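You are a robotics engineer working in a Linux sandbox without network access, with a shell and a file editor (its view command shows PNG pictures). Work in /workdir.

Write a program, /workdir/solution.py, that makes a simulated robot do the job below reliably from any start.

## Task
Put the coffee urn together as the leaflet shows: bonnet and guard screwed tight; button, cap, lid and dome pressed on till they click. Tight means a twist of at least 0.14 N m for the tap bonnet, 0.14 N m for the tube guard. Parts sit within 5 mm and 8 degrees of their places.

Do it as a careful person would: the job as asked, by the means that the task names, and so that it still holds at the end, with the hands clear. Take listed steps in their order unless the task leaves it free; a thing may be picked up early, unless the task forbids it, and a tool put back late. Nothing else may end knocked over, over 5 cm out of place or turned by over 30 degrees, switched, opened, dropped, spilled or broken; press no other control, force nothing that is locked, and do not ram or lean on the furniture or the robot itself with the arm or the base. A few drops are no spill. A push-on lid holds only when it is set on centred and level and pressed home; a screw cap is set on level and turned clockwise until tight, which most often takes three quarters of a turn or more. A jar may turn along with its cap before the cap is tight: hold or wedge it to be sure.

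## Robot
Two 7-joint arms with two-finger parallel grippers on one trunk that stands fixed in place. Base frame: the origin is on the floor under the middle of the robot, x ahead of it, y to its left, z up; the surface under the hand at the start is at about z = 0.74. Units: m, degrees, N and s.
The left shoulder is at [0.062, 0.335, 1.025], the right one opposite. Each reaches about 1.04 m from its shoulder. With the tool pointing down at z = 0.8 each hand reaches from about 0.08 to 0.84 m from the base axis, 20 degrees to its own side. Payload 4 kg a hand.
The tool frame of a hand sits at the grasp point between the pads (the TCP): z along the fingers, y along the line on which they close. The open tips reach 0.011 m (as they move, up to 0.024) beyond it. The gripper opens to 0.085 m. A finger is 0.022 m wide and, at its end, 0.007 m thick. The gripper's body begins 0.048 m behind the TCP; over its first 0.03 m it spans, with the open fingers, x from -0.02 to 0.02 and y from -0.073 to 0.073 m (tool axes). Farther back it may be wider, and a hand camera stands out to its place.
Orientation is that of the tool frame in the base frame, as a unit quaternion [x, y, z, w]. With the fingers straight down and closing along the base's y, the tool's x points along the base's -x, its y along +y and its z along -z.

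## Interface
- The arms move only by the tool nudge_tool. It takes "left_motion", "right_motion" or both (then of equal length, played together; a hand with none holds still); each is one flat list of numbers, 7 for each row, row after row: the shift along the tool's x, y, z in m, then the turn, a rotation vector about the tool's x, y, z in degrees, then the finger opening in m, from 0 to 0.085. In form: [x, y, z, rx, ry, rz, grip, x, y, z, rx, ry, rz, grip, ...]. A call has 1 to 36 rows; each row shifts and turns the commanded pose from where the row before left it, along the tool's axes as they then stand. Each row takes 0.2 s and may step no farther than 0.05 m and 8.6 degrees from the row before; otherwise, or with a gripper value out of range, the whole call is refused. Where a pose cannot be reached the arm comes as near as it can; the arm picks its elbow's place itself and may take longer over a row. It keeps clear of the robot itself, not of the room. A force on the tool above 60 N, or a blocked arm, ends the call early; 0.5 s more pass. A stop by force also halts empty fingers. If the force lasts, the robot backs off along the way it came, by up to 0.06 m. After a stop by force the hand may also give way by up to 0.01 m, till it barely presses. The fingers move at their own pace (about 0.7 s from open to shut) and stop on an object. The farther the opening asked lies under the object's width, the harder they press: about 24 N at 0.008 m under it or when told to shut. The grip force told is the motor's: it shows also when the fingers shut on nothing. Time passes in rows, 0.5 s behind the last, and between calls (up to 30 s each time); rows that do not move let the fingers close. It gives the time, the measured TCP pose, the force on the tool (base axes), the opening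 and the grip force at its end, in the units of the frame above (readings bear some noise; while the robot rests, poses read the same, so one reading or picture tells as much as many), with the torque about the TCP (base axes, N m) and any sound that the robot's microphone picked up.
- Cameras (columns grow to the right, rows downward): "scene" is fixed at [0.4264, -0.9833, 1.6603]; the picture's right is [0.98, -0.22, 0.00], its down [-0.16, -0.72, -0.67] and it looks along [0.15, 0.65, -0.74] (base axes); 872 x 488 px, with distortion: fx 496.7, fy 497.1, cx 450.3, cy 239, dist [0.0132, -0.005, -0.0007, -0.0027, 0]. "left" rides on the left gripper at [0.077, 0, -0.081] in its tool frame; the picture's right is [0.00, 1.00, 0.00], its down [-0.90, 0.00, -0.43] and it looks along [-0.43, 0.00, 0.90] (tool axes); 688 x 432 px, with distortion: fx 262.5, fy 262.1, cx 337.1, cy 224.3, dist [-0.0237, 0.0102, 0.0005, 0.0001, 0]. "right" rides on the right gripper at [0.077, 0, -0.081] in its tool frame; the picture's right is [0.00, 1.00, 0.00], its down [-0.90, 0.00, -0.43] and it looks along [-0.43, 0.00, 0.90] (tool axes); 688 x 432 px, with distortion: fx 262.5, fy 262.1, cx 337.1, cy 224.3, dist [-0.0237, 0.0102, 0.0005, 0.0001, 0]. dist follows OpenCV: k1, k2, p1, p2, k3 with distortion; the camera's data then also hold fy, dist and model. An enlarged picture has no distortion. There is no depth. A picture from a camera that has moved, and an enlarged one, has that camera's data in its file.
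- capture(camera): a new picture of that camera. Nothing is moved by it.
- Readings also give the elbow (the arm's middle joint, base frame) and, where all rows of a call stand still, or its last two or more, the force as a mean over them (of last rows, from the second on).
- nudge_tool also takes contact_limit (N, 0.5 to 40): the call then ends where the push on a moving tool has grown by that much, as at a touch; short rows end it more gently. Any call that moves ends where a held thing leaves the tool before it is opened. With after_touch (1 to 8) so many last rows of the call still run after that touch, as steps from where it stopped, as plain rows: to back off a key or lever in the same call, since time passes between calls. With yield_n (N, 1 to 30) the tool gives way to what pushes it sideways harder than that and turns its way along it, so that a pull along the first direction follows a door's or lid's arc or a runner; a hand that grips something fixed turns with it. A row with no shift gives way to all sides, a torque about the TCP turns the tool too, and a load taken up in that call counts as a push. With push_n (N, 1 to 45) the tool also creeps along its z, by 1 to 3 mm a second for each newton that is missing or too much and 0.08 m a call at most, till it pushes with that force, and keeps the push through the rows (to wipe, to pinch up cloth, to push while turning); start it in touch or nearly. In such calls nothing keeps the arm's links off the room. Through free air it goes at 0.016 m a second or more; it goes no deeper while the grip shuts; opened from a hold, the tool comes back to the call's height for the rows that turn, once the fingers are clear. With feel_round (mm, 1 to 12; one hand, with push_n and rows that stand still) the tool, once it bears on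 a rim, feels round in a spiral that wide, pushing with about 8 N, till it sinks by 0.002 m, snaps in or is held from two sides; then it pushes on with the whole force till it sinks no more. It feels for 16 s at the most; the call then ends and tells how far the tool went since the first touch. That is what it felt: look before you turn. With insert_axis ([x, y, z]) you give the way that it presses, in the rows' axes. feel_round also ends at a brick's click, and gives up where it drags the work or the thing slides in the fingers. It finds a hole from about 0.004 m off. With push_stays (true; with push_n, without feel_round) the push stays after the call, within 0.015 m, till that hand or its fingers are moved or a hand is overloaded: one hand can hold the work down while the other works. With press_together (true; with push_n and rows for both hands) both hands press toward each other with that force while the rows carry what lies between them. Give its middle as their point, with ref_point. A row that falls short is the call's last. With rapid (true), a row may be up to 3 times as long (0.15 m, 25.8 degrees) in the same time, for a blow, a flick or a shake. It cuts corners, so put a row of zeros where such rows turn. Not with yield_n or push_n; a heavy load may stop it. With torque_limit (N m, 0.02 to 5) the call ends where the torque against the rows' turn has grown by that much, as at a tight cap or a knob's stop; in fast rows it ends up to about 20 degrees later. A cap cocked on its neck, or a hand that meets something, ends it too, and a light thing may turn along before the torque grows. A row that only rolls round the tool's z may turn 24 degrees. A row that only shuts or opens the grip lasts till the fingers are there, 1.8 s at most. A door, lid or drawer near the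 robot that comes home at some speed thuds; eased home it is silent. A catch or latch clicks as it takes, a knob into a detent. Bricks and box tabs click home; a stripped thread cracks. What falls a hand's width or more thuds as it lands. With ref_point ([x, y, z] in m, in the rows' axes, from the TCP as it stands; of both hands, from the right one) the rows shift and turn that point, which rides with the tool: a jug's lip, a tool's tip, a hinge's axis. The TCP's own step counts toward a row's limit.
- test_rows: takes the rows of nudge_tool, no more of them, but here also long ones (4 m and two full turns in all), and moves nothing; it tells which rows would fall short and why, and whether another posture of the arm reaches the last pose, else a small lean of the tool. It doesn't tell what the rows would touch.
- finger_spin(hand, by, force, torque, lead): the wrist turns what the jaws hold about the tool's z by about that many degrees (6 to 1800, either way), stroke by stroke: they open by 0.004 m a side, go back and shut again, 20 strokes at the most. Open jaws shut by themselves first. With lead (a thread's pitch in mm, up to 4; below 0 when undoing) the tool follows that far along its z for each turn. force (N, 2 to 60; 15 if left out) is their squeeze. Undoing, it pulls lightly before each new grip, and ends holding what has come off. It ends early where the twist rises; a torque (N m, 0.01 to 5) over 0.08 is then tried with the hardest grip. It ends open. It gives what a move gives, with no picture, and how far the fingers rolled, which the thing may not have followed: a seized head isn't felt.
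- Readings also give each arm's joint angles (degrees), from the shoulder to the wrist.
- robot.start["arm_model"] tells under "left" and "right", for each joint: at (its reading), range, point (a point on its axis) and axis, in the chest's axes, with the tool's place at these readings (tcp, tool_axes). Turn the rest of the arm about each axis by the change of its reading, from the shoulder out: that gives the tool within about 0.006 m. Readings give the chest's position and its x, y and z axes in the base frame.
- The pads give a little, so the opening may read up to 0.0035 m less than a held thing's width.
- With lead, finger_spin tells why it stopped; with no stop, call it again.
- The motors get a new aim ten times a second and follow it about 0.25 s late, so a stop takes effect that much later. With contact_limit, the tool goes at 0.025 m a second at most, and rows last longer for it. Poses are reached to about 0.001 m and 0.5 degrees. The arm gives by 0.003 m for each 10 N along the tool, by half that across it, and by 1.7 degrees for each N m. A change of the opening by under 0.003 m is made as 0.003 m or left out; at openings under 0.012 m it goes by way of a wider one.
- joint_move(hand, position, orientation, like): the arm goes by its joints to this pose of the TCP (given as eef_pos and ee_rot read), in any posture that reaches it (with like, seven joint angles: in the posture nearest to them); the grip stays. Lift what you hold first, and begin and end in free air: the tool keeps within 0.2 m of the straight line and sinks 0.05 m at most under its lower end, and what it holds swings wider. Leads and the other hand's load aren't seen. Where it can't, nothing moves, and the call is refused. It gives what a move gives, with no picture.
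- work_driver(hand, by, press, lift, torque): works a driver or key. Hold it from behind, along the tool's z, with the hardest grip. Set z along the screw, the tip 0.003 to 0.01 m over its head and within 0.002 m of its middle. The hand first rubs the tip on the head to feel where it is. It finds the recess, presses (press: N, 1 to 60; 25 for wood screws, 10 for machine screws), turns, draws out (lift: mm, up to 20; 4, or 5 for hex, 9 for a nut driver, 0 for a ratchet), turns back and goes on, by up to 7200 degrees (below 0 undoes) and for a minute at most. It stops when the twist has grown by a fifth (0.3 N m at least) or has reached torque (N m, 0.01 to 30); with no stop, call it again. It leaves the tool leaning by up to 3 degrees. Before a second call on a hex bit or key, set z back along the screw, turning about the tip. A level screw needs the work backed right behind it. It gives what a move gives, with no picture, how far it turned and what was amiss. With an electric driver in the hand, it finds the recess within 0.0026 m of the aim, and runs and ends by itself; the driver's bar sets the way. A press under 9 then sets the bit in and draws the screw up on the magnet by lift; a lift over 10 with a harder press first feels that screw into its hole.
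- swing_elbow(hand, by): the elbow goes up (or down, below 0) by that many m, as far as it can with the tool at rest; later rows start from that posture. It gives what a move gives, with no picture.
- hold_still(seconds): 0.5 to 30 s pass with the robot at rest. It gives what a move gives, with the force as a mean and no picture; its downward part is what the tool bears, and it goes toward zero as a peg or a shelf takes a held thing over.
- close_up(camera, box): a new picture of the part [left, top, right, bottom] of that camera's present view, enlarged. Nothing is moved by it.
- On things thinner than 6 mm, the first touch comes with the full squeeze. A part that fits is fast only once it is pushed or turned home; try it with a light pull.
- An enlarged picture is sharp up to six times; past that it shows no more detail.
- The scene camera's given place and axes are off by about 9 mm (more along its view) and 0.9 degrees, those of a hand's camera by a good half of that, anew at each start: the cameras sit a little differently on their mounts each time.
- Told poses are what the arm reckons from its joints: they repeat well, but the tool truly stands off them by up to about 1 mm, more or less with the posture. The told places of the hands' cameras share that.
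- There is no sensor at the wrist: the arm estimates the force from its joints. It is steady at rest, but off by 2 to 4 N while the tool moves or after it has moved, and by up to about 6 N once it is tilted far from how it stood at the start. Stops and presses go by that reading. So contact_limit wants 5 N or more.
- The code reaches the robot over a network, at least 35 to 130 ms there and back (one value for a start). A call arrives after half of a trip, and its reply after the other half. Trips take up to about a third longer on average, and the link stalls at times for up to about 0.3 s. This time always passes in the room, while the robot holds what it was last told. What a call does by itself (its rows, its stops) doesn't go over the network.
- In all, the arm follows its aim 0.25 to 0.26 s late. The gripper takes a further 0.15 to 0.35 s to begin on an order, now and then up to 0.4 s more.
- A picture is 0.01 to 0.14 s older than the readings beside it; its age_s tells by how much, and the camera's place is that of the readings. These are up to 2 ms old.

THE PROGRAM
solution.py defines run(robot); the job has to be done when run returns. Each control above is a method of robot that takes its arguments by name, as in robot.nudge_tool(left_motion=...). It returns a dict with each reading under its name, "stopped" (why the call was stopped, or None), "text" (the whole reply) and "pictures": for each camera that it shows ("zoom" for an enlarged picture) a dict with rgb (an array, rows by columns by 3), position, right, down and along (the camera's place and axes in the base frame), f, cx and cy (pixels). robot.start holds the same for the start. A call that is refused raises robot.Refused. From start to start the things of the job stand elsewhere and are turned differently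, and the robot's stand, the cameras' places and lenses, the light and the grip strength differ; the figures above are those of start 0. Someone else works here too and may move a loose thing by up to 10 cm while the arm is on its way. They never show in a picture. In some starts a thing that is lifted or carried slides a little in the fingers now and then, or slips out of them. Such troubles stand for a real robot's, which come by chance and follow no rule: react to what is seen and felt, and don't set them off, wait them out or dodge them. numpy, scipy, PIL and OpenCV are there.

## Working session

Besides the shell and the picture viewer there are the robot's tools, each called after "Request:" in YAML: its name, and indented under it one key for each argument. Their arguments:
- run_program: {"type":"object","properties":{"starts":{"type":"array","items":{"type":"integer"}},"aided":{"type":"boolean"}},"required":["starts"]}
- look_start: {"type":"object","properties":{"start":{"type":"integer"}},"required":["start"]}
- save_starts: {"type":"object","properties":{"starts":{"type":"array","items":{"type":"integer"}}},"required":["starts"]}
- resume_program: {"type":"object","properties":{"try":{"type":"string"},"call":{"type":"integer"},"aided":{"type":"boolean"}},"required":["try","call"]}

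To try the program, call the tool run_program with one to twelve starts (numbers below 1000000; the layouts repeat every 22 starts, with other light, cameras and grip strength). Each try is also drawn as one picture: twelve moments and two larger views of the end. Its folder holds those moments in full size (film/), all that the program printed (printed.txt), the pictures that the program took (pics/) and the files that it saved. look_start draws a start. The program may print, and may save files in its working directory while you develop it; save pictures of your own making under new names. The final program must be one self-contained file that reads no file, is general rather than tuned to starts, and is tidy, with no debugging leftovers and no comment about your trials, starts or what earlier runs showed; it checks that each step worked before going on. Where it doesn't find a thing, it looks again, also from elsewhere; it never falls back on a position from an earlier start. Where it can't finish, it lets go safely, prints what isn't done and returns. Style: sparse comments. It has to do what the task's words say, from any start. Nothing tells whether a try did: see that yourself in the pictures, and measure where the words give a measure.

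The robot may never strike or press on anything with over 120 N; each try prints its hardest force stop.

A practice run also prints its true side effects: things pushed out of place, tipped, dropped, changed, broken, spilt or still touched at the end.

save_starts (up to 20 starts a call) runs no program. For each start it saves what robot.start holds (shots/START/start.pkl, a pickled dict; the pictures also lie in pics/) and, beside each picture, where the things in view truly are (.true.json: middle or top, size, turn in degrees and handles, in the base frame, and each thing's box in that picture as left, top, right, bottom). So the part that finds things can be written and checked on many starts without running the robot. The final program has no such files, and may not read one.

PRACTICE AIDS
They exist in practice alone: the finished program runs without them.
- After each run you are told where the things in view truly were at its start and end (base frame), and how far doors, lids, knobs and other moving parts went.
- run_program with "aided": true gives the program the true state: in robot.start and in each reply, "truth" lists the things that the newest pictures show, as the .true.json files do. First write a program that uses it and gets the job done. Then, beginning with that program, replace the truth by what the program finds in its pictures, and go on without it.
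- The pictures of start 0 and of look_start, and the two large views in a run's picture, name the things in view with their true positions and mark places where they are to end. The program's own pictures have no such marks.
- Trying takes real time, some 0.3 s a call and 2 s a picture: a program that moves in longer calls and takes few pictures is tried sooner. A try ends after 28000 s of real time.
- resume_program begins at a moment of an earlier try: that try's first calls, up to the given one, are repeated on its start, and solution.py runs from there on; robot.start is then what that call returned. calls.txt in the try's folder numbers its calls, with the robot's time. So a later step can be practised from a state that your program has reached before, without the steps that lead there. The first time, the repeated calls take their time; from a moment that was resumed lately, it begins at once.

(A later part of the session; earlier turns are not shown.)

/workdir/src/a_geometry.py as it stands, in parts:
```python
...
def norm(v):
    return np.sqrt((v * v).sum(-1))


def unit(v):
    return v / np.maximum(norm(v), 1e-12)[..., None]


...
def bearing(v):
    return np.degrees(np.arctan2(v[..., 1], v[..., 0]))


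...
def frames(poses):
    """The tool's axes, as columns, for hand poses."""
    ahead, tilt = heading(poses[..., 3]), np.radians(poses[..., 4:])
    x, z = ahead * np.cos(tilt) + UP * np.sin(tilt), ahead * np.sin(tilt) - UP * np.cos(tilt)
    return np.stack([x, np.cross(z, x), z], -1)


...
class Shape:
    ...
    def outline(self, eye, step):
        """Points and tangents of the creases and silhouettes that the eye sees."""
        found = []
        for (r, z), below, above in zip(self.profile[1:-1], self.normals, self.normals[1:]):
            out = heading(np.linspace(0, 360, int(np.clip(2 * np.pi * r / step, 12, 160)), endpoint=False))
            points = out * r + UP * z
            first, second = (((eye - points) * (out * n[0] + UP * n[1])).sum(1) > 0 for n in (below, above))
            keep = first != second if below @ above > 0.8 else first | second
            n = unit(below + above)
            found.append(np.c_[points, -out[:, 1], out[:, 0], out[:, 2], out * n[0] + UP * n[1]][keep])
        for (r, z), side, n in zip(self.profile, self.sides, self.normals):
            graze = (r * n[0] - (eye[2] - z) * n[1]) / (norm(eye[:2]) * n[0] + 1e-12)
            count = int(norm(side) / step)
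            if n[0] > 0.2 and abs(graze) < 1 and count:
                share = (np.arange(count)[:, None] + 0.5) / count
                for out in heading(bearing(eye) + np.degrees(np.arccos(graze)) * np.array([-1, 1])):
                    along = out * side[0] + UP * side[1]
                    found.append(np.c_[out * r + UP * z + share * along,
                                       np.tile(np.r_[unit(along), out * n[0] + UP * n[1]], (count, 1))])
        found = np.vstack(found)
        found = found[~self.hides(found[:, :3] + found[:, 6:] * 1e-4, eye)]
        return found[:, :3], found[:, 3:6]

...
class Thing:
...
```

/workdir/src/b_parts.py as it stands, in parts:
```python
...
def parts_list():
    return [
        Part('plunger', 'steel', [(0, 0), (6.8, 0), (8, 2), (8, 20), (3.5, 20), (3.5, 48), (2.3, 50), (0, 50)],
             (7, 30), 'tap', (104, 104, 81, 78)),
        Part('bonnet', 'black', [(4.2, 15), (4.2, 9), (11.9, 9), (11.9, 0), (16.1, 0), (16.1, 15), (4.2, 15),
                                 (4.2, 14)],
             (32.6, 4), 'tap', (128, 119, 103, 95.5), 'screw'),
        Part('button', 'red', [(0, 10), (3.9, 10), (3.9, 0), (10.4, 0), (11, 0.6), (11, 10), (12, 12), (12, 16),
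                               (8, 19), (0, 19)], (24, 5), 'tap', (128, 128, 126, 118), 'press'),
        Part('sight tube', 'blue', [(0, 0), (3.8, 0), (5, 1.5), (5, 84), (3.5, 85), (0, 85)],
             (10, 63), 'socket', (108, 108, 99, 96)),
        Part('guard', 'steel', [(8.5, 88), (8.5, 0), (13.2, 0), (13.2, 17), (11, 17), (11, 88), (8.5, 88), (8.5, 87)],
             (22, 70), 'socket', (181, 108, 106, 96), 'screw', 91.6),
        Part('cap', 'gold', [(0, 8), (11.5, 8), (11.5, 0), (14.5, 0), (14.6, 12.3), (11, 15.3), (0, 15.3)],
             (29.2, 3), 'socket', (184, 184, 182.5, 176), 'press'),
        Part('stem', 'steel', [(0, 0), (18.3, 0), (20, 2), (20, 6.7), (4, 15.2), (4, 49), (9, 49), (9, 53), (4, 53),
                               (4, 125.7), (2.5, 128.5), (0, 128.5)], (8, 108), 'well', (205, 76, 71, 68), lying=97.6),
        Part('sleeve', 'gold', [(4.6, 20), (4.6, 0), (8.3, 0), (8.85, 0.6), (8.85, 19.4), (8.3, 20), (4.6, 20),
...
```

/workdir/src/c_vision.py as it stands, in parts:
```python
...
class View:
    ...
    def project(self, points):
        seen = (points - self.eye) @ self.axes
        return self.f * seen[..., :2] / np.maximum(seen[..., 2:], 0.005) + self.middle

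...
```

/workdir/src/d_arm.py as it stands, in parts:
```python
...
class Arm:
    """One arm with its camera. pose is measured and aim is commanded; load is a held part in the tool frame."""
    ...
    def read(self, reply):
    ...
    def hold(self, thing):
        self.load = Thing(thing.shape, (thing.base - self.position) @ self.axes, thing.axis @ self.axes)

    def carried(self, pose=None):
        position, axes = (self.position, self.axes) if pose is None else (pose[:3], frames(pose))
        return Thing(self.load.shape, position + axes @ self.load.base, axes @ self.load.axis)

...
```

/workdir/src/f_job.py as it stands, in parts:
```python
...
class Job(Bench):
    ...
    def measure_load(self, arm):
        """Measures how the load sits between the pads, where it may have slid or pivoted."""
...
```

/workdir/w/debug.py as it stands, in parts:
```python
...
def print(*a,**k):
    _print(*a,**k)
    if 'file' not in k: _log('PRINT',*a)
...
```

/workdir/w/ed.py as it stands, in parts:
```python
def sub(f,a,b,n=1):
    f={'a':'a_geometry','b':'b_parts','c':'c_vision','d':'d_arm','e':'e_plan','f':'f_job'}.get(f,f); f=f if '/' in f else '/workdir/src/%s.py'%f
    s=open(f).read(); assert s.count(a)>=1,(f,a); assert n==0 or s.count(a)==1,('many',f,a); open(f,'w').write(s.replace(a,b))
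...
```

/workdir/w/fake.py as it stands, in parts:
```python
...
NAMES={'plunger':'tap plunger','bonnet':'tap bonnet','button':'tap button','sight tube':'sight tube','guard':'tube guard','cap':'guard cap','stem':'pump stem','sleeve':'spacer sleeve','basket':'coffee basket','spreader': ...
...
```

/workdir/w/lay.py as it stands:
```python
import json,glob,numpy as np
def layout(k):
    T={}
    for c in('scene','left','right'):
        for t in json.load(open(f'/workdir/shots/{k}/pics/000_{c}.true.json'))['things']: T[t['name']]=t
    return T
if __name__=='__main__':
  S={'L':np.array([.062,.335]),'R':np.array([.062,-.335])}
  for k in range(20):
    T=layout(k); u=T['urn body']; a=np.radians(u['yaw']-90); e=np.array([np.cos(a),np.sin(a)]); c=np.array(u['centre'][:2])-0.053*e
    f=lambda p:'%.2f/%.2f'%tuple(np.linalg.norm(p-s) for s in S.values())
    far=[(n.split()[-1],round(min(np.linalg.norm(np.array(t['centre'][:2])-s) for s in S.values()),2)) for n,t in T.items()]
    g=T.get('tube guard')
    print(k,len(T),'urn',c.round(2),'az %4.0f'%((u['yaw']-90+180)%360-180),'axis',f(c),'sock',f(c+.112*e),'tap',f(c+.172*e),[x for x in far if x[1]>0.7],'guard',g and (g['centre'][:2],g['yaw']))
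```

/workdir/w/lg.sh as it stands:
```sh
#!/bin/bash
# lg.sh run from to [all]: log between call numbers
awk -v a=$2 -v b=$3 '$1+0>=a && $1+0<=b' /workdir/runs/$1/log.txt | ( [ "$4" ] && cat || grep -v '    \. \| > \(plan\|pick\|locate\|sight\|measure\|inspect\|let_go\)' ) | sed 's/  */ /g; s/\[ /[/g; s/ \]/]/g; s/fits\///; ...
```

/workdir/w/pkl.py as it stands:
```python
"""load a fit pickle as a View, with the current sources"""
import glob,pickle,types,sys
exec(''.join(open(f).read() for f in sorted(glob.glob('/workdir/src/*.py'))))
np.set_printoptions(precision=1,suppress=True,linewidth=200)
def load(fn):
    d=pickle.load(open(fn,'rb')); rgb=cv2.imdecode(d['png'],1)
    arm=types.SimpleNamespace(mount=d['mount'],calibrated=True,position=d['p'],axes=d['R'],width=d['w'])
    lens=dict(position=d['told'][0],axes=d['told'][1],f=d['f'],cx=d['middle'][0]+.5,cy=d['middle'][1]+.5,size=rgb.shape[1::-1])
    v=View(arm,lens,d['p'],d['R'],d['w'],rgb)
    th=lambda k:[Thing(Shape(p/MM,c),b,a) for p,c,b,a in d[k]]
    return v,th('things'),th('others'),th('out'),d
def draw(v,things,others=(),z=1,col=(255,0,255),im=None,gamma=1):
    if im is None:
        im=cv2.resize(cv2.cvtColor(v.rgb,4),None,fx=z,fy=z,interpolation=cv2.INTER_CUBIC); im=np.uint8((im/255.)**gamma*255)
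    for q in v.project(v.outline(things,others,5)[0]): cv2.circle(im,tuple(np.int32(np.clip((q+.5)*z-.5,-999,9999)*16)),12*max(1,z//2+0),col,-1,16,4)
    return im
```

View /workdir/w/m1.png

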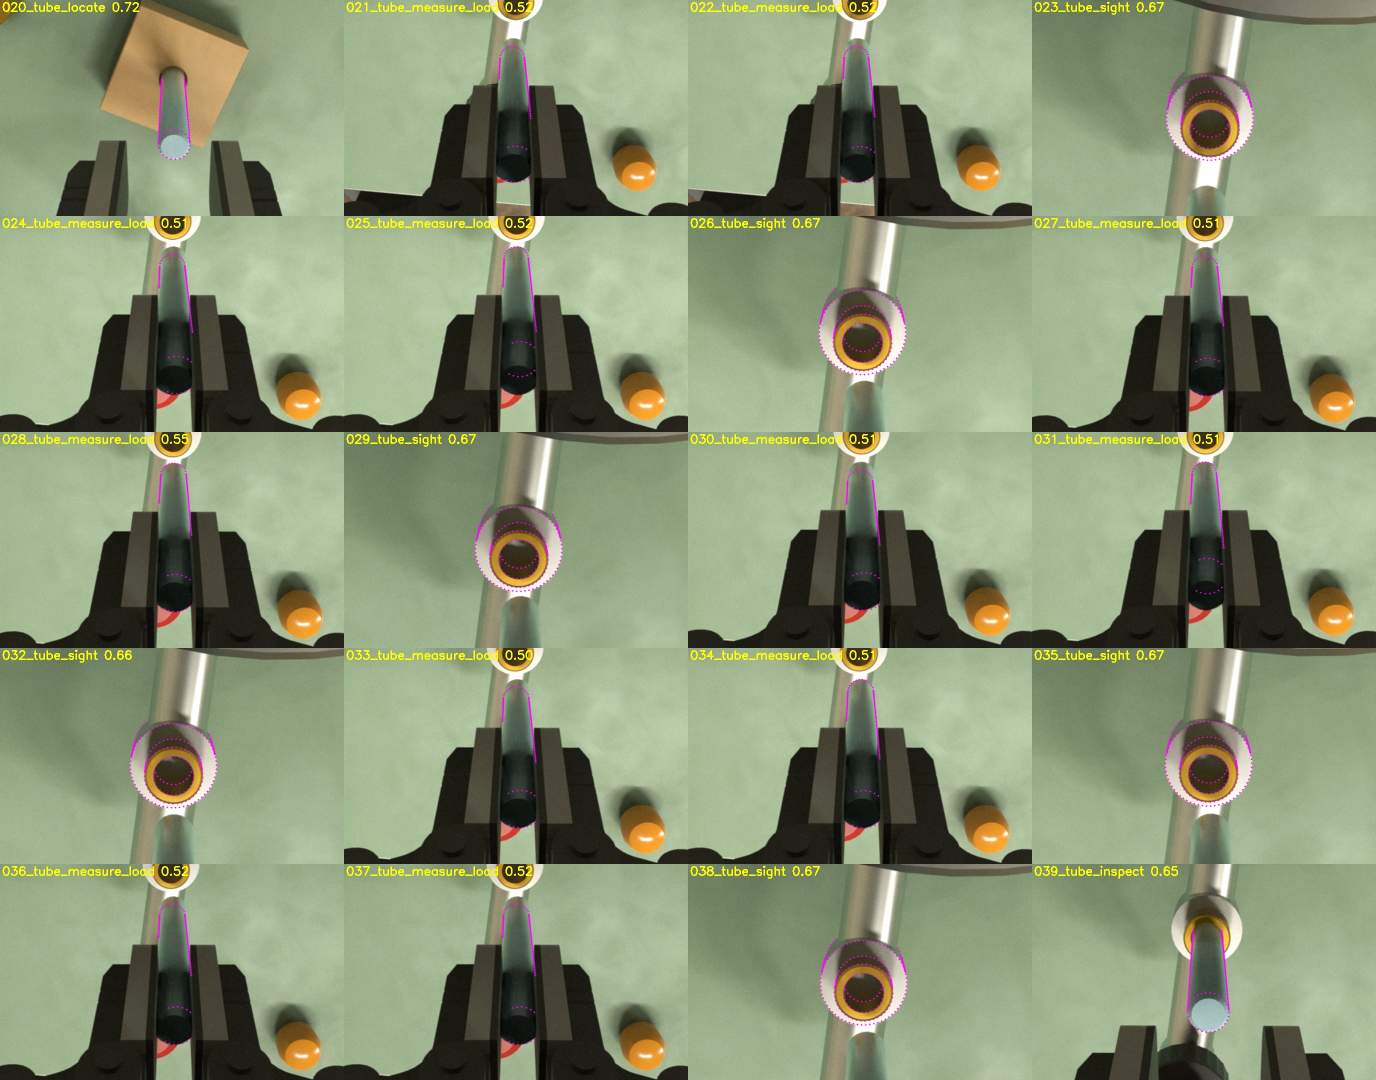

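```bash
cd /workdir && cat > w/t_z.py <<'E'
exec(open('/workdir/w/pkl.py').read())
ims=[]
for f in sys.argv[1:]:
    v,things,others,out,d=load(f)
    im=draw(v,out,others,2,gamma=0.5); raw=np.uint8((cv2.resize(cv2.cvtColor(v.rgb,4),None,fx=2,fy=2,interpolation=cv2.INTER_CUBIC)/255.)**0.5*255)
    c=int(v.project(out[0].centre)[0]*2); ims+=[im[:,c-130:c+130],raw[:,c-130:c+130]]
cv2.imwrite('/workdir/w/m1.png',np.hstack(ims))
E
python3 w/t_z.py runs/022_start18/fits/024*.pkl runs/022_start18/fits/028*.pkl $(ls runs/022_start9/fits/*tube_meas*.pkl | head -1); grep -h "< survey" runs/022_*/log.txt | sed 's/.*mounts//; s/array//g'; for r in runs/02[12]_*; do grep -A30 "> insert .* sight tube" $r/log.txt | grep "< measure_load\|< sight" | head -2 | sed 's/.*< //; s/cpu.*//' | paste - -; done
```

```text
 [([ 1.8,  0.1,  2.3,  0.2, -0.4,  0.3]), ([-0.6, -1.5, -0. ,  0.3, -0.1, -0. ])] cpu15.5
 [([-1.7,  0.5, -2.3, -0.1,  0.6, -0.2]), ([ 4.2, -0.4, -3.1,  0.6,  0.1,  0.5])] cpu15.1
 [([ 5.1, -7.2,  7.2,  0.2,  0.4, -0.2]), ([ 2.8, -1.5, -7.5, -0.2,  0.1, -0.1])] cpu15.6
 [([ 1.7, -2.3, -0.1,  0.3,  0.1, -0.1]), ([ 0. ,  2.5, -5.8, -0.2,  0.4,  0.5])] cpu16.1
 [([-5.6, -1.2, -1.3, -0.8,  0. ,  0.3]), ([  2.5,   3.1, -12.4,  -0. ,  -0.2,   0.1])] cpu16.2
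 [([-3.3, -4.4, -2. , -0.1,  0.2, -1.2]), ([ -1.9,  -6.2, -12.8,   0.2,  -0.3,  -0.2])] cpu15.4
 [([  1.5,  -4.9, -12.1,   0. ,   0.1,   0.2]), ([-3.9, -2.6, -3.2,  0.1,  0.1, -0.4])] cpu16.5
 [([ 1. ,  4.3, -5.8, -0.2, -0.1, -0. ]), ([-2.7,  0.6,  5.5, -0.3,  0.4,  0.2])] cpu14.3
measure_load err [ 0.  -0.4  0.8] tilt 0.3/0 	sight urn err [-1.6 -9.9] 5.1 
measure_load err [-1.  -0.   0.5] tilt 0.6/0 	sight urn err [1.2 6.5] 3.7 
measure_load err [-0.6  0.9  1.5] tilt 1.4/0 	sight urn err [1.7 8.3] 3.6 
measure_load err [0.  1.  0.8] tilt 0.5/0 	sight urn err [-0.1  1.5] 0.1 
measure_load err [-1.7  1.   0.4] tilt 0.8/0 	sight urn err [-1.1  2.9] 1.1 
measure_load err [ 0.8 -0.  -0.4] tilt 0.5/1 	sight urn err [2.5 3.5] 2.0 
measure_load err [ 0.2 -0.4  1.1] tilt 0.2/0 	sight urn err [1.  1.3] 0.8 
measure_load err [-1.8  0.5 -0.3] tilt 0.4/0 	sight urn err [-1.4  1.7] 0.6 
measure_load err [-0.7 -0.6  0.2] tilt 0.6/0 	sight urn err [-0.7 -7.1] 3.4 
measure_load err [-2.   1.1  0.2] tilt 0.3/0 	sight urn err [ 0.3 16.8] 8.0 
measure_load err [-0.3 -0.2  0.3] tilt 0.5/1 	sight urn err [-0.4  3.9] 2.1 
measure_load err [-0.6  3.  -0.9] tilt 2.2/0 	sight urn err [2.1 4.7] 0.6 
measure_load err [-0.1 -0.7  0.3] tilt 0.4/0 	sight urn err [ 2.4 14.9] -8.0 
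measure_load err [-1.7  0.9  0.2] tilt 0.3/0 	sight urn err [-1.4  1. ] 0.4 
```

View /workdir/w/m1.png

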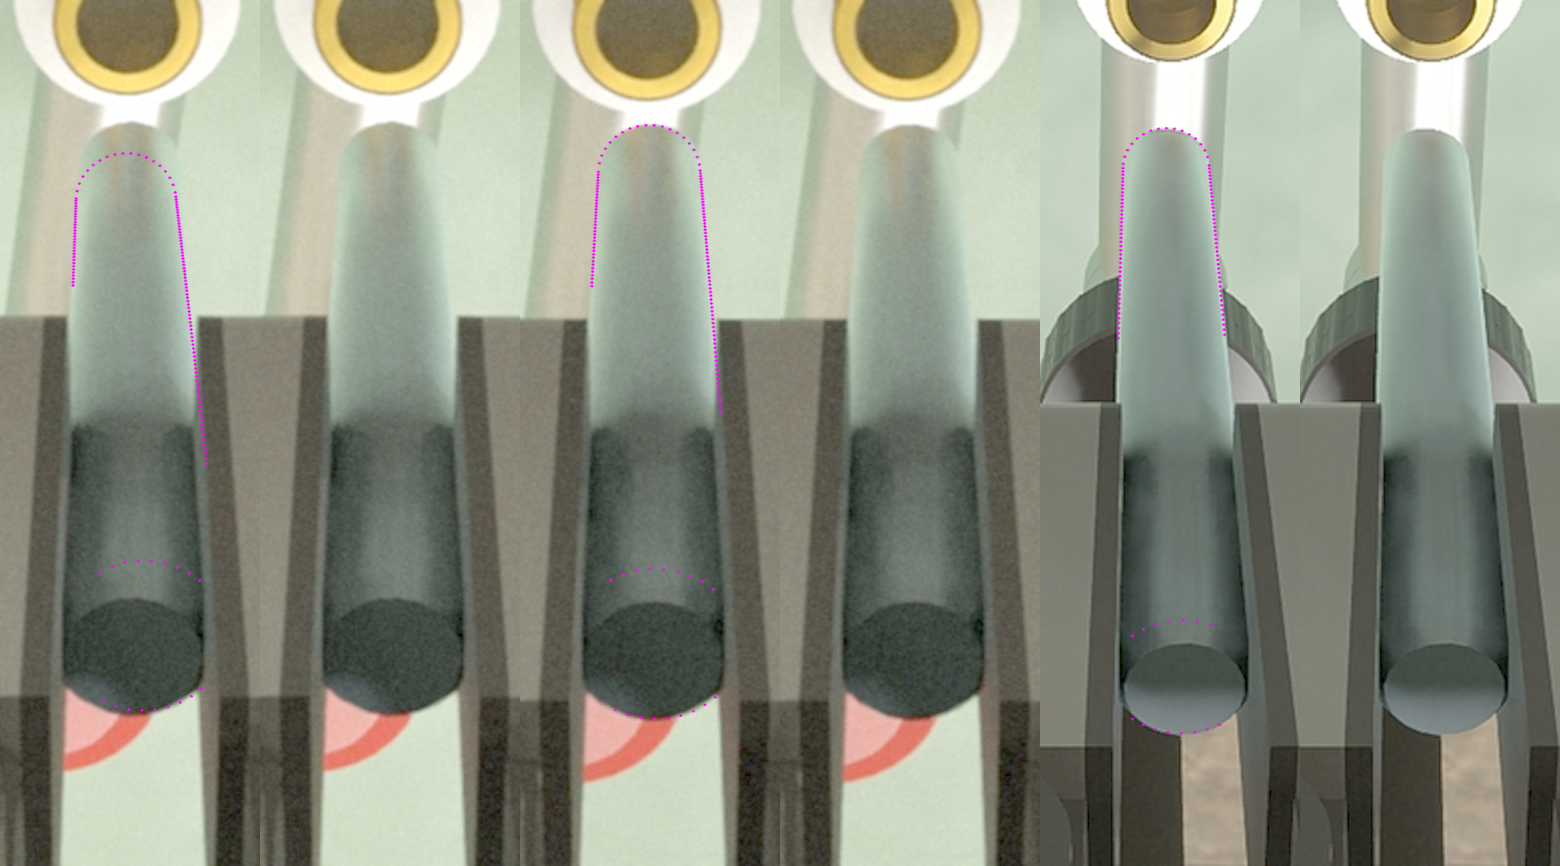

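```bash
cd /workdir && cat w/opt.py; python3 w/t_z.py runs/022_start18/fits/020*.pkl runs/022_start18/fits/039*.pkl $(ls runs/022_start10/fits/*tube_meas*.pkl | head -1)
```

```text
"""opt.py part: refine a part's profile on the saved close-ups"""
exec(open('/workdir/w/pkl.py').read())
name=sys.argv[1]; part={p.name:p for p in parts_list()}[name]; short=name.split()[-1]
P0=part.shape.profile/MM
data=[]
for ctx in ('locate','inspect'):
    fs=sorted(glob.glob('/workdir/runs/0[12]*/fits/*_%s_%s.pkl'%(short,ctx)))
    fs=[f for f in fs if f.split('/')[3]>='019']
    seen={}
    for f in fs:
        r=f.split('/')[3]; seen[r]=seen.get(r,0)+1
        if seen[r]>2: continue
        v,th,oth,out,d=load(f)
        if d['q']<0.2: continue
        t=out[0]
        if ctx=='inspect':
            if part.finish=='screw': continue
            z=part.seat
        else:
            z=TABLE+part.shape.rest(t.lean)+(0.005 if name=='sight tube' else 0)
            if name=='sight tube': z=t.base[2]
        data.append((v,np.r_[t.base[:2],z],t.axis,oth,ctx))
def score(P,show=False):
    s=Shape(P,part.shape.colour); qs=[]
    for v,b,a,oth,ctx in data:
        o,q=fit(v,[Thing(s,b,a)],np.r_[SLIDE*0.003,np.eye(6)[2:3]*0.0005],oth,0.004 if show else 0)
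        qs.append(q)
    if show: print(' '.join('%s%.2f'%(d[4][0],q) for d,q in zip(data,qs)))
    return np.mean(qs)
groups=[]
for c in (0,1):
    for val in sorted(set(P0[:,c])):
        if val==0: continue
        groups.append((c,np.abs(P0[:,c]-val)<0.01))
P=P0.copy(); best=score(P); score(P,True)
for step in (1.2,0.6,0.6,0.3):
    for c,m in groups:
        for sgn in (1,-1):
            moved=False
            for _ in range(3):
                Q=P.copy(); Q[m,c]+=sgn*step
                if (Q<0).any(): break
                try: s=score(Q)
                except Exception: break
                if s>best+0.003: P,best,moved=Q,s,True
                else: break
            if moved: break
score(P,True)
print(name,'%.3f'%best,[tuple(round(float(x),1) for x in p) for p in P])
print('   was',[tuple(round(float(x),1) for x in p) for p in P0])
```

View /workdir/w/m1.png

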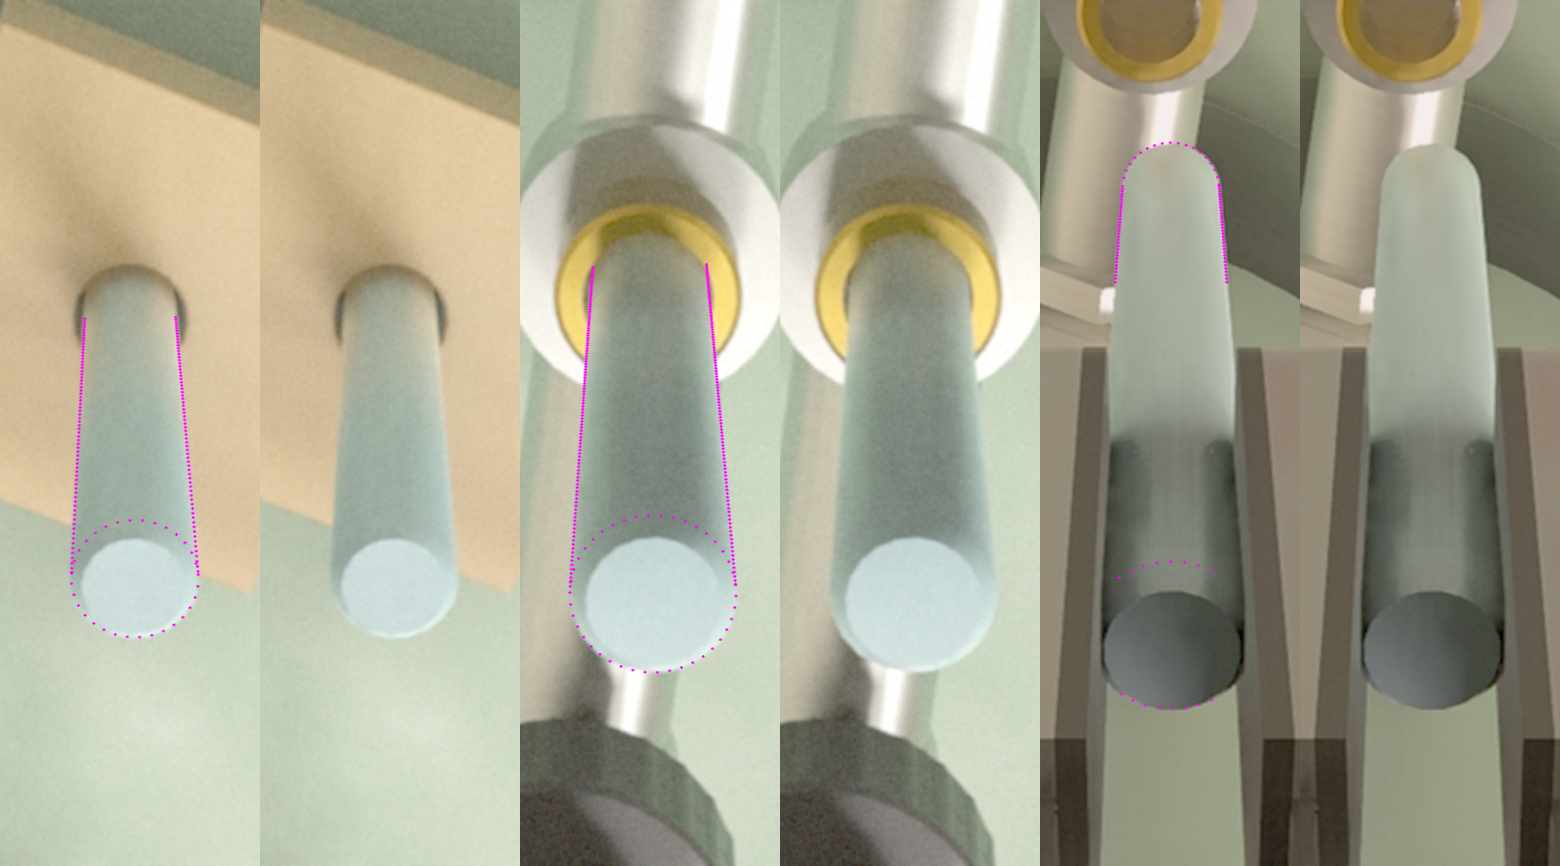

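```bash
cd /workdir && W=110 w/lg.sh 022_start18 249 382 all | grep "c6\|< meas" | awk '{if($3=="."){print $1,$7,$8,$9,$10,$11,$(NF-1),$NF}else print}' | sed -n '1,10p;28,40p'; python3 - <<'E'
import pickle,glob
for n in ('028','037','039'):
    d=pickle.load(open(glob.glob('/workdir/runs/022_start18/fits/%s*.pkl'%n)[0],'rb')); print(n,d['truth']['sight tube'],d['out'][0][2:],d['p'])
E
```

```text
249 t360 < measure_load err [-0.2 2.9 -0.8] tilt 0.4/2
256 [568.9 -148.8 195.7] [5.2 12.5] b107.4 TOUCH6
260 [569.3 -148.9 195.9] [5.2 12.5] b107.6 TOUCH6
265 [571.1 -148.6 196.] [5.2 12.5] b107.7 TOUCH6
268 [566.8 -148.9 195.8] [5.2 12.4] b107.5 TOUCH6
271 [570.1 -146.9 195.9] [5.2 12.5] b107.6 TOUCH6
276 [568.3 -150.8 196.] [5.2 12.5] b107.7 TOUCH6
281 [568.3 -147.2 196.] [5.2 12.5] b107.7 TOUCH7
284 [570.6 -150.8 195.8] [5.2 12.5] b107.5 TOUCH6
289 t402 < measure_load err [-0.6 2.5 0.3] tilt 0.6/2
364 t480 < measure_load err [-0.3 2.5 -0.3] tilt 0.5/2
368 [568.7 -149.3 195.9] [5.2 12.5] b107.8 TOUCH6
371 [568.4 -149.1 195.6] [5.2 12.5] b107.5 TOUCH6
375 [570.8 -149. 195.8] [5.2 12.4] b107.7 TOUCH5
379 [565.7 -149.2 183.7] [5.2 12.5] w10.1 b95.6
028 {'name': 'sight tube', 'centre': [0.556, -0.152, 0.906], 'size': [0.01, 0.01, 0.085], 'yaw': -107.0, 'tilt': 2, 'foot_top_z': [0.863, 0.948]} (array([ 0.55996579, -0.14888763,  0.86450176]), array([-0.03778095, -0.00427239,  0.9992623 ])) [ 0.5547 -0.1503  0.951 ]
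037 {'name': 'sight tube', 'centre': [0.556, -0.152, 0.906], 'size': [0.01, 0.01, 0.085], 'yaw': -107.0, 'tilt': 2, 'foot_top_z': [0.863, 0.949]} (array([ 0.55579855, -0.14926196,  0.86321388]), array([-0.00298338, -0.00648913,  0.99995989])) [ 0.5538 -0.1509  0.9513]
039 {'name': 'sight tube', 'centre': [0.569, -0.151, 0.878], 'size': [0.01, 0.01, 0.085], 'yaw': -107.0, 'tilt': 0, 'foot_top_z': [0.836, 0.921]} (array([ 0.57046497, -0.14743928,  0.83627851]), array([0., 0., 1.])) [ 0.5647 -0.1493  0.9748]
```

```bash
cd /workdir && cat w/ed.py w/t_load.py; cat w/fake.py
```

```text
def sub(f,a,b,n=1):
    f={'a':'a_geometry','b':'b_parts','c':'c_vision','d':'d_arm','e':'e_plan','f':'f_job'}.get(f,f); f=f if '/' in f else '/workdir/src/%s.py'%f
    s=open(f).read(); assert s.count(a)>=1,(f,a); assert n==0 or s.count(a)==1,('many',f,a); open(f,'w').write(s.replace(a,b))
def swap(f,start,end,new):
    """replace from start up to (not including) end"""
    f={'a':'a_geometry','b':'b_parts','c':'c_vision','d':'d_arm','e':'e_plan','f':'f_job'}.get(f,f); f=f if '/' in f else '/workdir/src/%s.py'%f
    s=open(f).read(); i=s.index(start); j=s.index(end,i+1) if end else len(s); open(f,'w').write(s[:i]+new+s[j:])
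exec(open('/workdir/w/pkl.py').read())
exec([l for l in open('/workdir/w/fake.py') if l.startswith('NAMES')][0])
P={p.name.split()[-1]:p for p in parts_list()}
for name in sys.argv[1:]:
  R=[]
  for fn in sorted(glob.glob('/workdir/runs/019*/fits/*_%s_measure_load.pkl'%name)):
    v,th,ot,out,d=load(fn); G=P[name]; held=Thing(G.shape,th[0].base,th[0].axis); t=d['truth'][NAMES[G.name]]
    x,y,z=d['R'].T; r=[]
    for zz,off in ((1,0),(3,0),(3,4),(3,-4)):
        h=held.turned(held.base,[0,0,0],held.axis*off*MM)
        fr=[np.r_[x*1.5*MM,0,0,0],np.r_[y*0.4*MM,0,0,0],np.r_[held.axis*zz*MM,0,0,0],np.r_[0,0,0,y*0.04]]
        b,q=best_fit(v,[h.turned(held.base,[0,0,0],held.axis*k*MM) for k in ((0,) if zz==1 else (-6,-4,-2,0,2,4))],fr,ot,0.004,d['pivot'])
        e=(b.centre-t['centre'])*1000
        r.append('%.1f/%.1f q%.2f'%(e@held.axis,norm(e-(e@held.axis)*held.axis),q))
    print(name,fn.split('/')[3][-1],' | '.join(r))
"""Offline kinematic stand-in for planner tests."""
import sys,glob,pickle,time; sys.path.insert(0,'/workdir/w')
exec(''.join(open(f).read() for f in sorted(glob.glob('/workdir/src/[a-f]_*.py'))))
from lay import layout
np.set_printoptions(precision=3,suppress=True,linewidth=170)
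NAMES={'plunger':'tap plunger','bonnet':'tap bonnet','button':'tap button','sight tube':'sight tube','guard':'tube guard','cap':'guard cap','stem':'pump stem','sleeve':'spacer sleeve','basket':'coffee basket','spreader':'spreader plate','lid':'urn lid','dome':'lid dome'}
class Fake:
    def __init__(s,k): s.start=pickle.load(open(f'/workdir/shots/{k}/start.pkl','rb')); s.start['text']=''
    def capture(s,camera): return s.start
def put(arm,pose): arm.pose=np.array(pose,float); arm.position=arm.pose[:3]; arm.axes=frames(arm.pose); arm.aim,arm.aim_axes=arm.pose,arm.axes
def world(k):
    j=Job(Fake(k)); T=layout(k); u=T['urn body']; yaw=u['yaw']-90.
    j.set_urn(np.array(u['centre'])-0.053*heading(yaw),yaw); j.area=np.array([0.36,1.08,-0.8,0.55]); j.leaflet=Leaflet(np.array([0.86,-0.5,TABLE]),0)
    for p in j.parts:
        t=T.get(NAMES[p.name])
        if t is None: p.base=np.array([0.45,0.0,TABLE]); continue
        c=np.array(t['centre'])
        if t['tilt']>45: r=resting(p.shape,np.r_[c[:2],TABLE],t['yaw'],p.lying); p.base,p.axis=r.base,r.axis
        else: p.base=np.r_[c[:2],TABLE+0.005*(p.name=='sight tube')]
    j.holder=Thing(HOLDER,np.r_[j.parts[3].base[:2],TABLE])
    for a in j.arms: put(a,a.park); a.calibrated=True
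    return j
def fake_go(self,pose,step=0,**k): put(self,pose); return True
Arm.go=fake_go; Arm.lift_elbow=Arm.untangle=lambda s:0; Job.check_grip=lambda s,a:0
if __name__=='__main__':
  for k in map(int,sys.argv[1:]):
    j=world(k); out=[]; t0=time.time()
    for p in j.parts:
      try:
        s=p.name[:4]
        for hop in range(5):
            arm,pose,place,aim=j.plan(p); h=j.hover_height(p,pose); arm.opening=arm.width=p.width+0.012
            j.go_look(arm,[p],shifted(pose,UP*h)); j.travel(arm,shifted(pose,UP*h)); put(arm,pose); arm.hold(p); arm.part=p; p.base=None; put(arm,shifted(pose,UP*h)); arm.opening=arm.width=p.width
            s+=' %s%.0f'%(arm.side[0].upper(),pose[4])+('/%.0f'%aim[4] if aim[4]!=pose[4] else '')
            if place:
                j.travel(arm,shifted(arm.placing(place,aim[3])[0],UP*.035)); p.base,p.axis=place.base,place.axis; arm.load=None; put(arm,shifted(arm.pose,UP*0.01)); continue
            over=j.approach(arm,aim[3]); j.go_look(arm,j.stack(p.site),over); j.travel(arm,over)
            p.base,p.axis,p.fitted=j.site(p.site,p.seat),UP,True; arm.load=None; put(arm,shifted(over,UP*0.01)); break
        if p.finish=='screw':
            arm,sw=j.stroke(p); s+=' [%s%.0f %.0f]'%(arm.side[0].upper(),sw[0,4],sw[0,3]-sw[-1,3]); j.travel(arm,shifted(sw[0],UP*.03))
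      except Setback as e:
        s+=' !!'+str(e); p.base,p.axis,p.fitted=j.site(p.site,p.seat),UP,True
        for a in j.arms: a.load=None; put(a,a.park)
      out.append(s)
    print(k,'t%.0f'%(time.time()-t0),'|'.join(out))
```

```bash
cd /workdir && cat > w/t_load.py <<'E'
"""replays measure_load on the saved pictures; prints the error of the base along hand x, y, z minus the run's locate bias"""
exec(open('/workdir/w/pkl.py').read())
exec([l for l in open('/workdir/w/fake.py') if l.startswith('NAMES')][0])
P={p.name.split()[-1]:p for p in parts_list()}
for name in sys.argv[1:]:
  out=[]
  for r in sorted(glob.glob('/workdir/runs/02[1-9]*')):
    fs=sorted(glob.glob(r+'/fits/*_%s_measure_load.pkl'%name))
    fs=[f for i,f in enumerate(fs) if i==0 or int(f.split('/')[-1][:3])-int(fs[i-1].split('/')[-1][:3])>1][:2]
    for fn in fs:
        v,th,ot,o,d=load(fn); G=P[name]; t=d['truth'][NAMES[G.name]]
        arm=Arm.__new__(Arm); arm.position,arm.axes,arm.part=d['p'],d['R'],G; arm.hold(Thing(G.shape,th[0].base,th[0].axis)); arm.photograph=lambda *a:v
        j=Job.__new__(Job); j.solids=lambda *a:ot
        Q=[]; _b=best_fit
        def best_fit(*a): x=_b(*a); Q.append(x[1]); return x
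        try: j.measure_load(arm)
        except Setback: pass
        best_fit=_b; b=arm.carried(); e=(b.centre-t['centre'])*1000@frames(np.array([0,0,0,bearing(d['R'][:,0]),0.]))
        out.append('%s %.1f,%.1f,%.1f t%.1f/%d q%.0f'%(r.split('/')[-1].replace('_start',':')[1:],*e,b.lean,t['tilt'],100*max(Q)))
  print(name,' | '.join(out))
E
python3 w/t_load.py tube guard stem plunger > w/o_before.txt
python3 - <<'E'
exec(open('/workdir/w/ed.py').read())
sub('b',"[(0, 0), (3.8, 0), (5, 1.5), (5, 84), (3.5, 85), (0, 85)]","[(0, 0), (4, 0), (5, 1.5), (5, 83.5), (4, 85), (0, 85)]")
sub('a',"""            count = int(norm(side) / step)
""","""            count = int(norm(np.cross([side[0], 0, side[1]], unit(np.array([norm(eye[:2]), 0, eye[2] - z])))) / step)
""")
E
python3 w/t_load.py tube guard stem plunger > w/o_after.txt; cat w/o_before.txt; echo; cat w/o_after.txt
```

```text
tube 21:10 0.1,0.4,-0.8 t0.3/0 q73 | 21:11 -0.9,0.2,-0.5 t0.6/0 q66 | 21:12 -1.0,-1.0,-1.5 t0.7/0 q59 | 21:14 1.0,-0.2,-0.8 t0.5/0 q67 | 21:15 -1.6,-1.0,-0.3 t0.8/0 q53 | 21:6 0.7,0.1,0.4 t0.5/1 q65 | 21:8 0.2,0.4,-1.1 t0.1/0 q71 | 21:9 -1.8,-0.6,0.2 t0.4/0 q63 | 22:10 -0.8,0.5,-0.2 t0.6/0 q72 | 22:15 -1.9,-1.2,-0.2 t0.3/0 q51 | 22:16 -0.3,0.2,-0.3 t0.5/1 q68 | 22:18 -0.3,-3.1,0.9 t2.2/0 q52 | 22:18 0.1,-3.2,0.4 t0.7/2 q52 | 22:19 -0.1,0.7,-0.3 t0.4/0 q71 | 22:9 -1.7,-0.9,-0.2 t0.3/0 q76
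guard 21:10 -0.8,0.4,-0.2 t0.3/0 q72 | 21:10 -0.3,1.1,-0.2 t0.5/1 q73 | 21:11 -1.7,0.5,0.3 t92.1/91 q47 | 21:11 0.3,-0.8,0.1 t0.6/1 q72 | 21:12 -0.5,-1.0,-1.9 t0.2/0 q70 | 21:12 1.0,-0.5,-0.7 t0.6/1 q72 | 21:14 0.3,-0.5,-2.0 t0.2/1 q45 | 21:14 0.2,-1.1,-2.3 t0.5/1 q54 | 21:15 -1.7,-0.9,1.3 t0.1/1 q45 | 21:15 -2.0,-1.5,-0.5 t0.4/0 q70 | 21:6 0.2,-1.8,-0.6 t0.3/1 q74 | 21:6 0.7,0.4,-0.9 t0.4/1 q79 | 21:8 -0.1,0.1,0.6 t91.4/92 q74 | 21:8 0.6,-0.4,-1.2 t0.2/0 q67 | 21:9 -1.7,-0.1,0.2 t0.3/0 q69 | 21:9 -1.6,1.0,-0.1 t0.9/1 q49 | 22:10 -0.2,-0.2,-0.0 t0.6/1 q66 | 22:10 -0.2,0.1,-0.4 t0.7/1 q74 | 22:15 -1.2,-0.7,1.1 t0.3/1 q47 | 22:15 -1.3,-0.6,0.5 t0.7/1 q47 | 22:16 -0.0,-0.7,0.4 t90.5/90 q60 | 22:16 1.5,-0.9,-0.8 t0.4/1 q45 | 22:18 1.6,1.4,-0.8 t92.1/92 q42 | 22:18 1.5,0.8,-1.7 t0.5/1 q68 | 22:19 -1.6,0.3,0.1 t0.7/1 q57 | 22:19 -0.3,1.2,-0.1 t0.6/1 q68 | 22:9 -1.7,-0.6,1.2 t0.4/1 q64 | 22:9 -1.4,1.9,-0.1 t0.4/1 q45
stem 21:10 -1.4,0.8,-0.5 t0.1/0 q72 | 21:10 -1.2,0.6,-1.2 t0.6/0 q73 | 21:11 -0.8,0.6,-1.3 t0.3/0 q70 | 21:12 0.4,-0.7,0.1 t0.3/0 q73 | 21:14 1.5,-1.0,-0.7 t0.1/0 q56 | 21:15 -1.7,-0.2,-0.9 t0.4/0 q70 | 21:6 0.9,0.0,-0.7 t0.2/0 q73 | 21:8 0.4,-0.1,-0.9 t0.4/0 q76 | 21:9 -1.0,-1.0,-0.3 t0.3/0 q75 | 22:10 -0.1,0.3,-1.5 t0.3/0 q71 | 22:15 -1.1,-1.0,-2.2 t0.2/0 q69 | 22:15 -1.5,-0.7,-2.2 t2.1/2 q70 | 22:16 0.1,-0.3,-0.2 t0.7/0 q54 | 22:18 1.7,-2.3,-1.2 t0.5/0 q56 | 22:19 -0.4,0.0,-0.3 t0.3/0 q77 | 22:9 -1.0,-1.1,-0.8 t0.3/0 q73
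plunger 21:10 -1.6,0.2,0.5 t0.4/0 q64 | 21:11 -1.9,0.1,-0.7 t1.1/1 q79 | 21:12 0.5,0.2,-0.2 t0.7/0 q78 | 21:14 1.5,-0.9,-0.0 t0.4/0 q75 | 21:15 -0.7,0.7,-2.4 t9.9/0 q50 | 21:15 -2.0,-0.7,-1.2 t90.9/91 q69 | 21:6 1.2,0.5,-0.7 t0.7/0 q82 | 21:8 -0.1,-1.4,0.2 t0.7/0 q73 | 21:9 -1.6,-0.8,-0.5 t0.4/0 q81 | 22:10 -0.8,0.9,-1.5 t0.3/0 q61 | 22:15 -1.6,-0.9,-0.3 t1.1/0 q76 | 22:16 0.1,-0.2,-0.2 t0.5/0 q76 | 22:17 0.6,-0.2,4.2 t1.0/0 q56 | 22:18 1.6,-1.3,0.1 t0.7/0 q77 | 22:19 -1.6,0.9,2.3 t0.4/0 q66 | 22:9 -2.0,-0.7,-0.7 t0.4/0 q79

tube 21:10 -0.1,0.4,-0.8 t0.4/0 q73 | 21:11 -1.0,0.3,-0.5 t0.6/0 q69 | 21:12 0.2,-0.9,-1.1 t0.3/0 q64 | 21:14 0.9,-0.3,-0.7 t0.6/0 q70 | 21:15 -1.7,-1.1,-0.3 t0.9/0 q66 | 21:6 0.8,0.1,0.0 t0.7/1 q69 | 21:8 0.1,0.4,-1.0 t0.1/0 q72 | 21:9 -1.7,-0.5,0.1 t0.4/0 q66 | 22:10 -1.0,0.5,-0.2 t0.8/0 q75 | 22:15 -2.1,-1.1,-0.4 t0.8/0 q48 | 22:16 -0.4,0.1,-0.2 t0.5/1 q67 | 22:18 1.5,-2.9,0.9 t0.7/0 q51 | 22:18 0.2,-3.3,0.5 t1.3/2 q48 | 22:19 -0.2,0.7,-0.2 t0.3/0 q76 | 22:9 -1.8,-0.9,-0.2 t0.4/0 q80
guard 21:10 -0.8,0.4,-0.2 t0.3/0 q73 | 21:10 -0.3,1.1,-0.2 t0.5/1 q73 | 21:11 -1.9,0.5,0.3 t92.1/91 q44 | 21:11 0.3,-0.8,0.1 t0.6/1 q73 | 21:12 -0.5,-1.0,-1.9 t0.2/0 q71 | 21:12 1.0,-0.5,-0.7 t0.6/1 q72 | 21:14 0.1,-1.6,-2.0 t0.2/1 q43 | 21:14 0.2,-1.2,-2.0 t0.4/1 q62 | 21:15 -1.7,-1.6,1.1 t0.4/1 q47 | 21:15 -2.0,-1.5,-0.5 t0.4/0 q70 | 21:6 0.2,-1.8,-0.6 t0.3/1 q74 | 21:6 0.7,0.4,-0.9 t0.4/1 q79 | 21:8 -0.0,0.1,0.5 t91.4/92 q75 | 21:8 0.8,-0.4,-0.4 t0.3/0 q68 | 21:9 -1.8,-0.2,0.1 t0.3/0 q71 | 21:9 -1.7,0.9,-0.1 t0.9/1 q49 | 22:10 -0.3,-0.2,-0.1 t0.7/1 q66 | 22:10 -0.2,0.1,-0.6 t0.7/1 q74 | 22:15 -1.3,-0.8,1.5 t0.3/1 q42 | 22:15 -1.4,-0.5,0.6 t0.6/1 q47 | 22:16 0.1,-0.7,0.3 t90.5/90 q64 | 22:16 1.5,-0.9,-0.7 t0.4/1 q46 | 22:18 1.6,1.4,-0.8 t92.1/92 q41 | 22:18 1.4,0.8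,-1.9 t0.5/1 q70 | 22:19 -1.6,0.3,0.1 t0.7/1 q58 | 22:19 -0.3,1.1,-0.2 t0.6/1 q70 | 22:9 -1.8,-0.6,1.0 t0.5/1 q65 | 22:9 -1.5,1.9,-0.0 t0.4/1 q47
stem 21:10 -1.4,0.8,-0.6 t0.1/0 q69 | 21:10 -1.2,0.6,-1.2 t0.6/0 q73 | 21:11 -0.8,0.6,-1.4 t0.3/0 q68 | 21:12 0.4,-0.6,0.1 t0.3/0 q72 | 21:14 1.5,-1.0,-0.7 t0.1/0 q56 | 21:15 -1.7,-0.2,-0.9 t0.4/0 q70 | 21:6 0.9,0.1,-0.7 t0.2/0 q69 | 21:8 0.4,-0.1,-0.9 t0.4/0 q74 | 21:9 -1.0,-1.0,-0.3 t0.3/0 q72 | 22:10 -0.1,0.3,-1.6 t0.3/0 q68 | 22:15 -1.2,-0.9,-2.1 t0.1/0 q69 | 22:15 -1.5,-0.7,-2.2 t2.1/2 q70 | 22:16 0.0,-0.3,-0.2 t0.7/0 q60 | 22:18 1.7,-2.3,-1.3 t0.4/0 q55 | 22:19 -0.5,-0.1,-0.3 t0.3/0 q78 | 22:9 -1.0,-1.1,-0.9 t0.3/0 q69
plunger 21:10 -1.6,0.2,0.5 t0.4/0 q64 | 21:11 -1.9,0.1,-0.6 t1.2/1 q79 | 21:12 0.5,0.2,-0.2 t0.7/0 q77 | 21:14 1.5,-0.9,-0.0 t0.4/0 q73 | 21:15 -2.1,-0.6,-1.0 t0.2/0 q60 | 21:15 -2.0,-0.7,-1.2 t90.9/91 q69 | 21:6 1.2,0.5,-0.7 t0.7/0 q82 | 21:8 -0.1,-1.4,0.2 t0.7/0 q72 | 21:9 -1.6,-0.8,-0.5 t0.4/0 q81 | 22:10 -0.8,0.9,-1.5 t0.3/0 q61 | 22:15 -1.6,-0.9,-0.3 t1.1/0 q76 | 22:16 0.1,-0.2,-0.2 t0.5/0 q75 | 22:17 0.7,-0.2,-0.4 t0.3/0 q67 | 22:18 1.6,-1.2,0.1 t0.7/0 q77 | 22:19 -1.6,0.9,2.3 t0.4/0 q66 | 22:9 -1.9,-0.7,-0.8 t0.4/0 q79
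```

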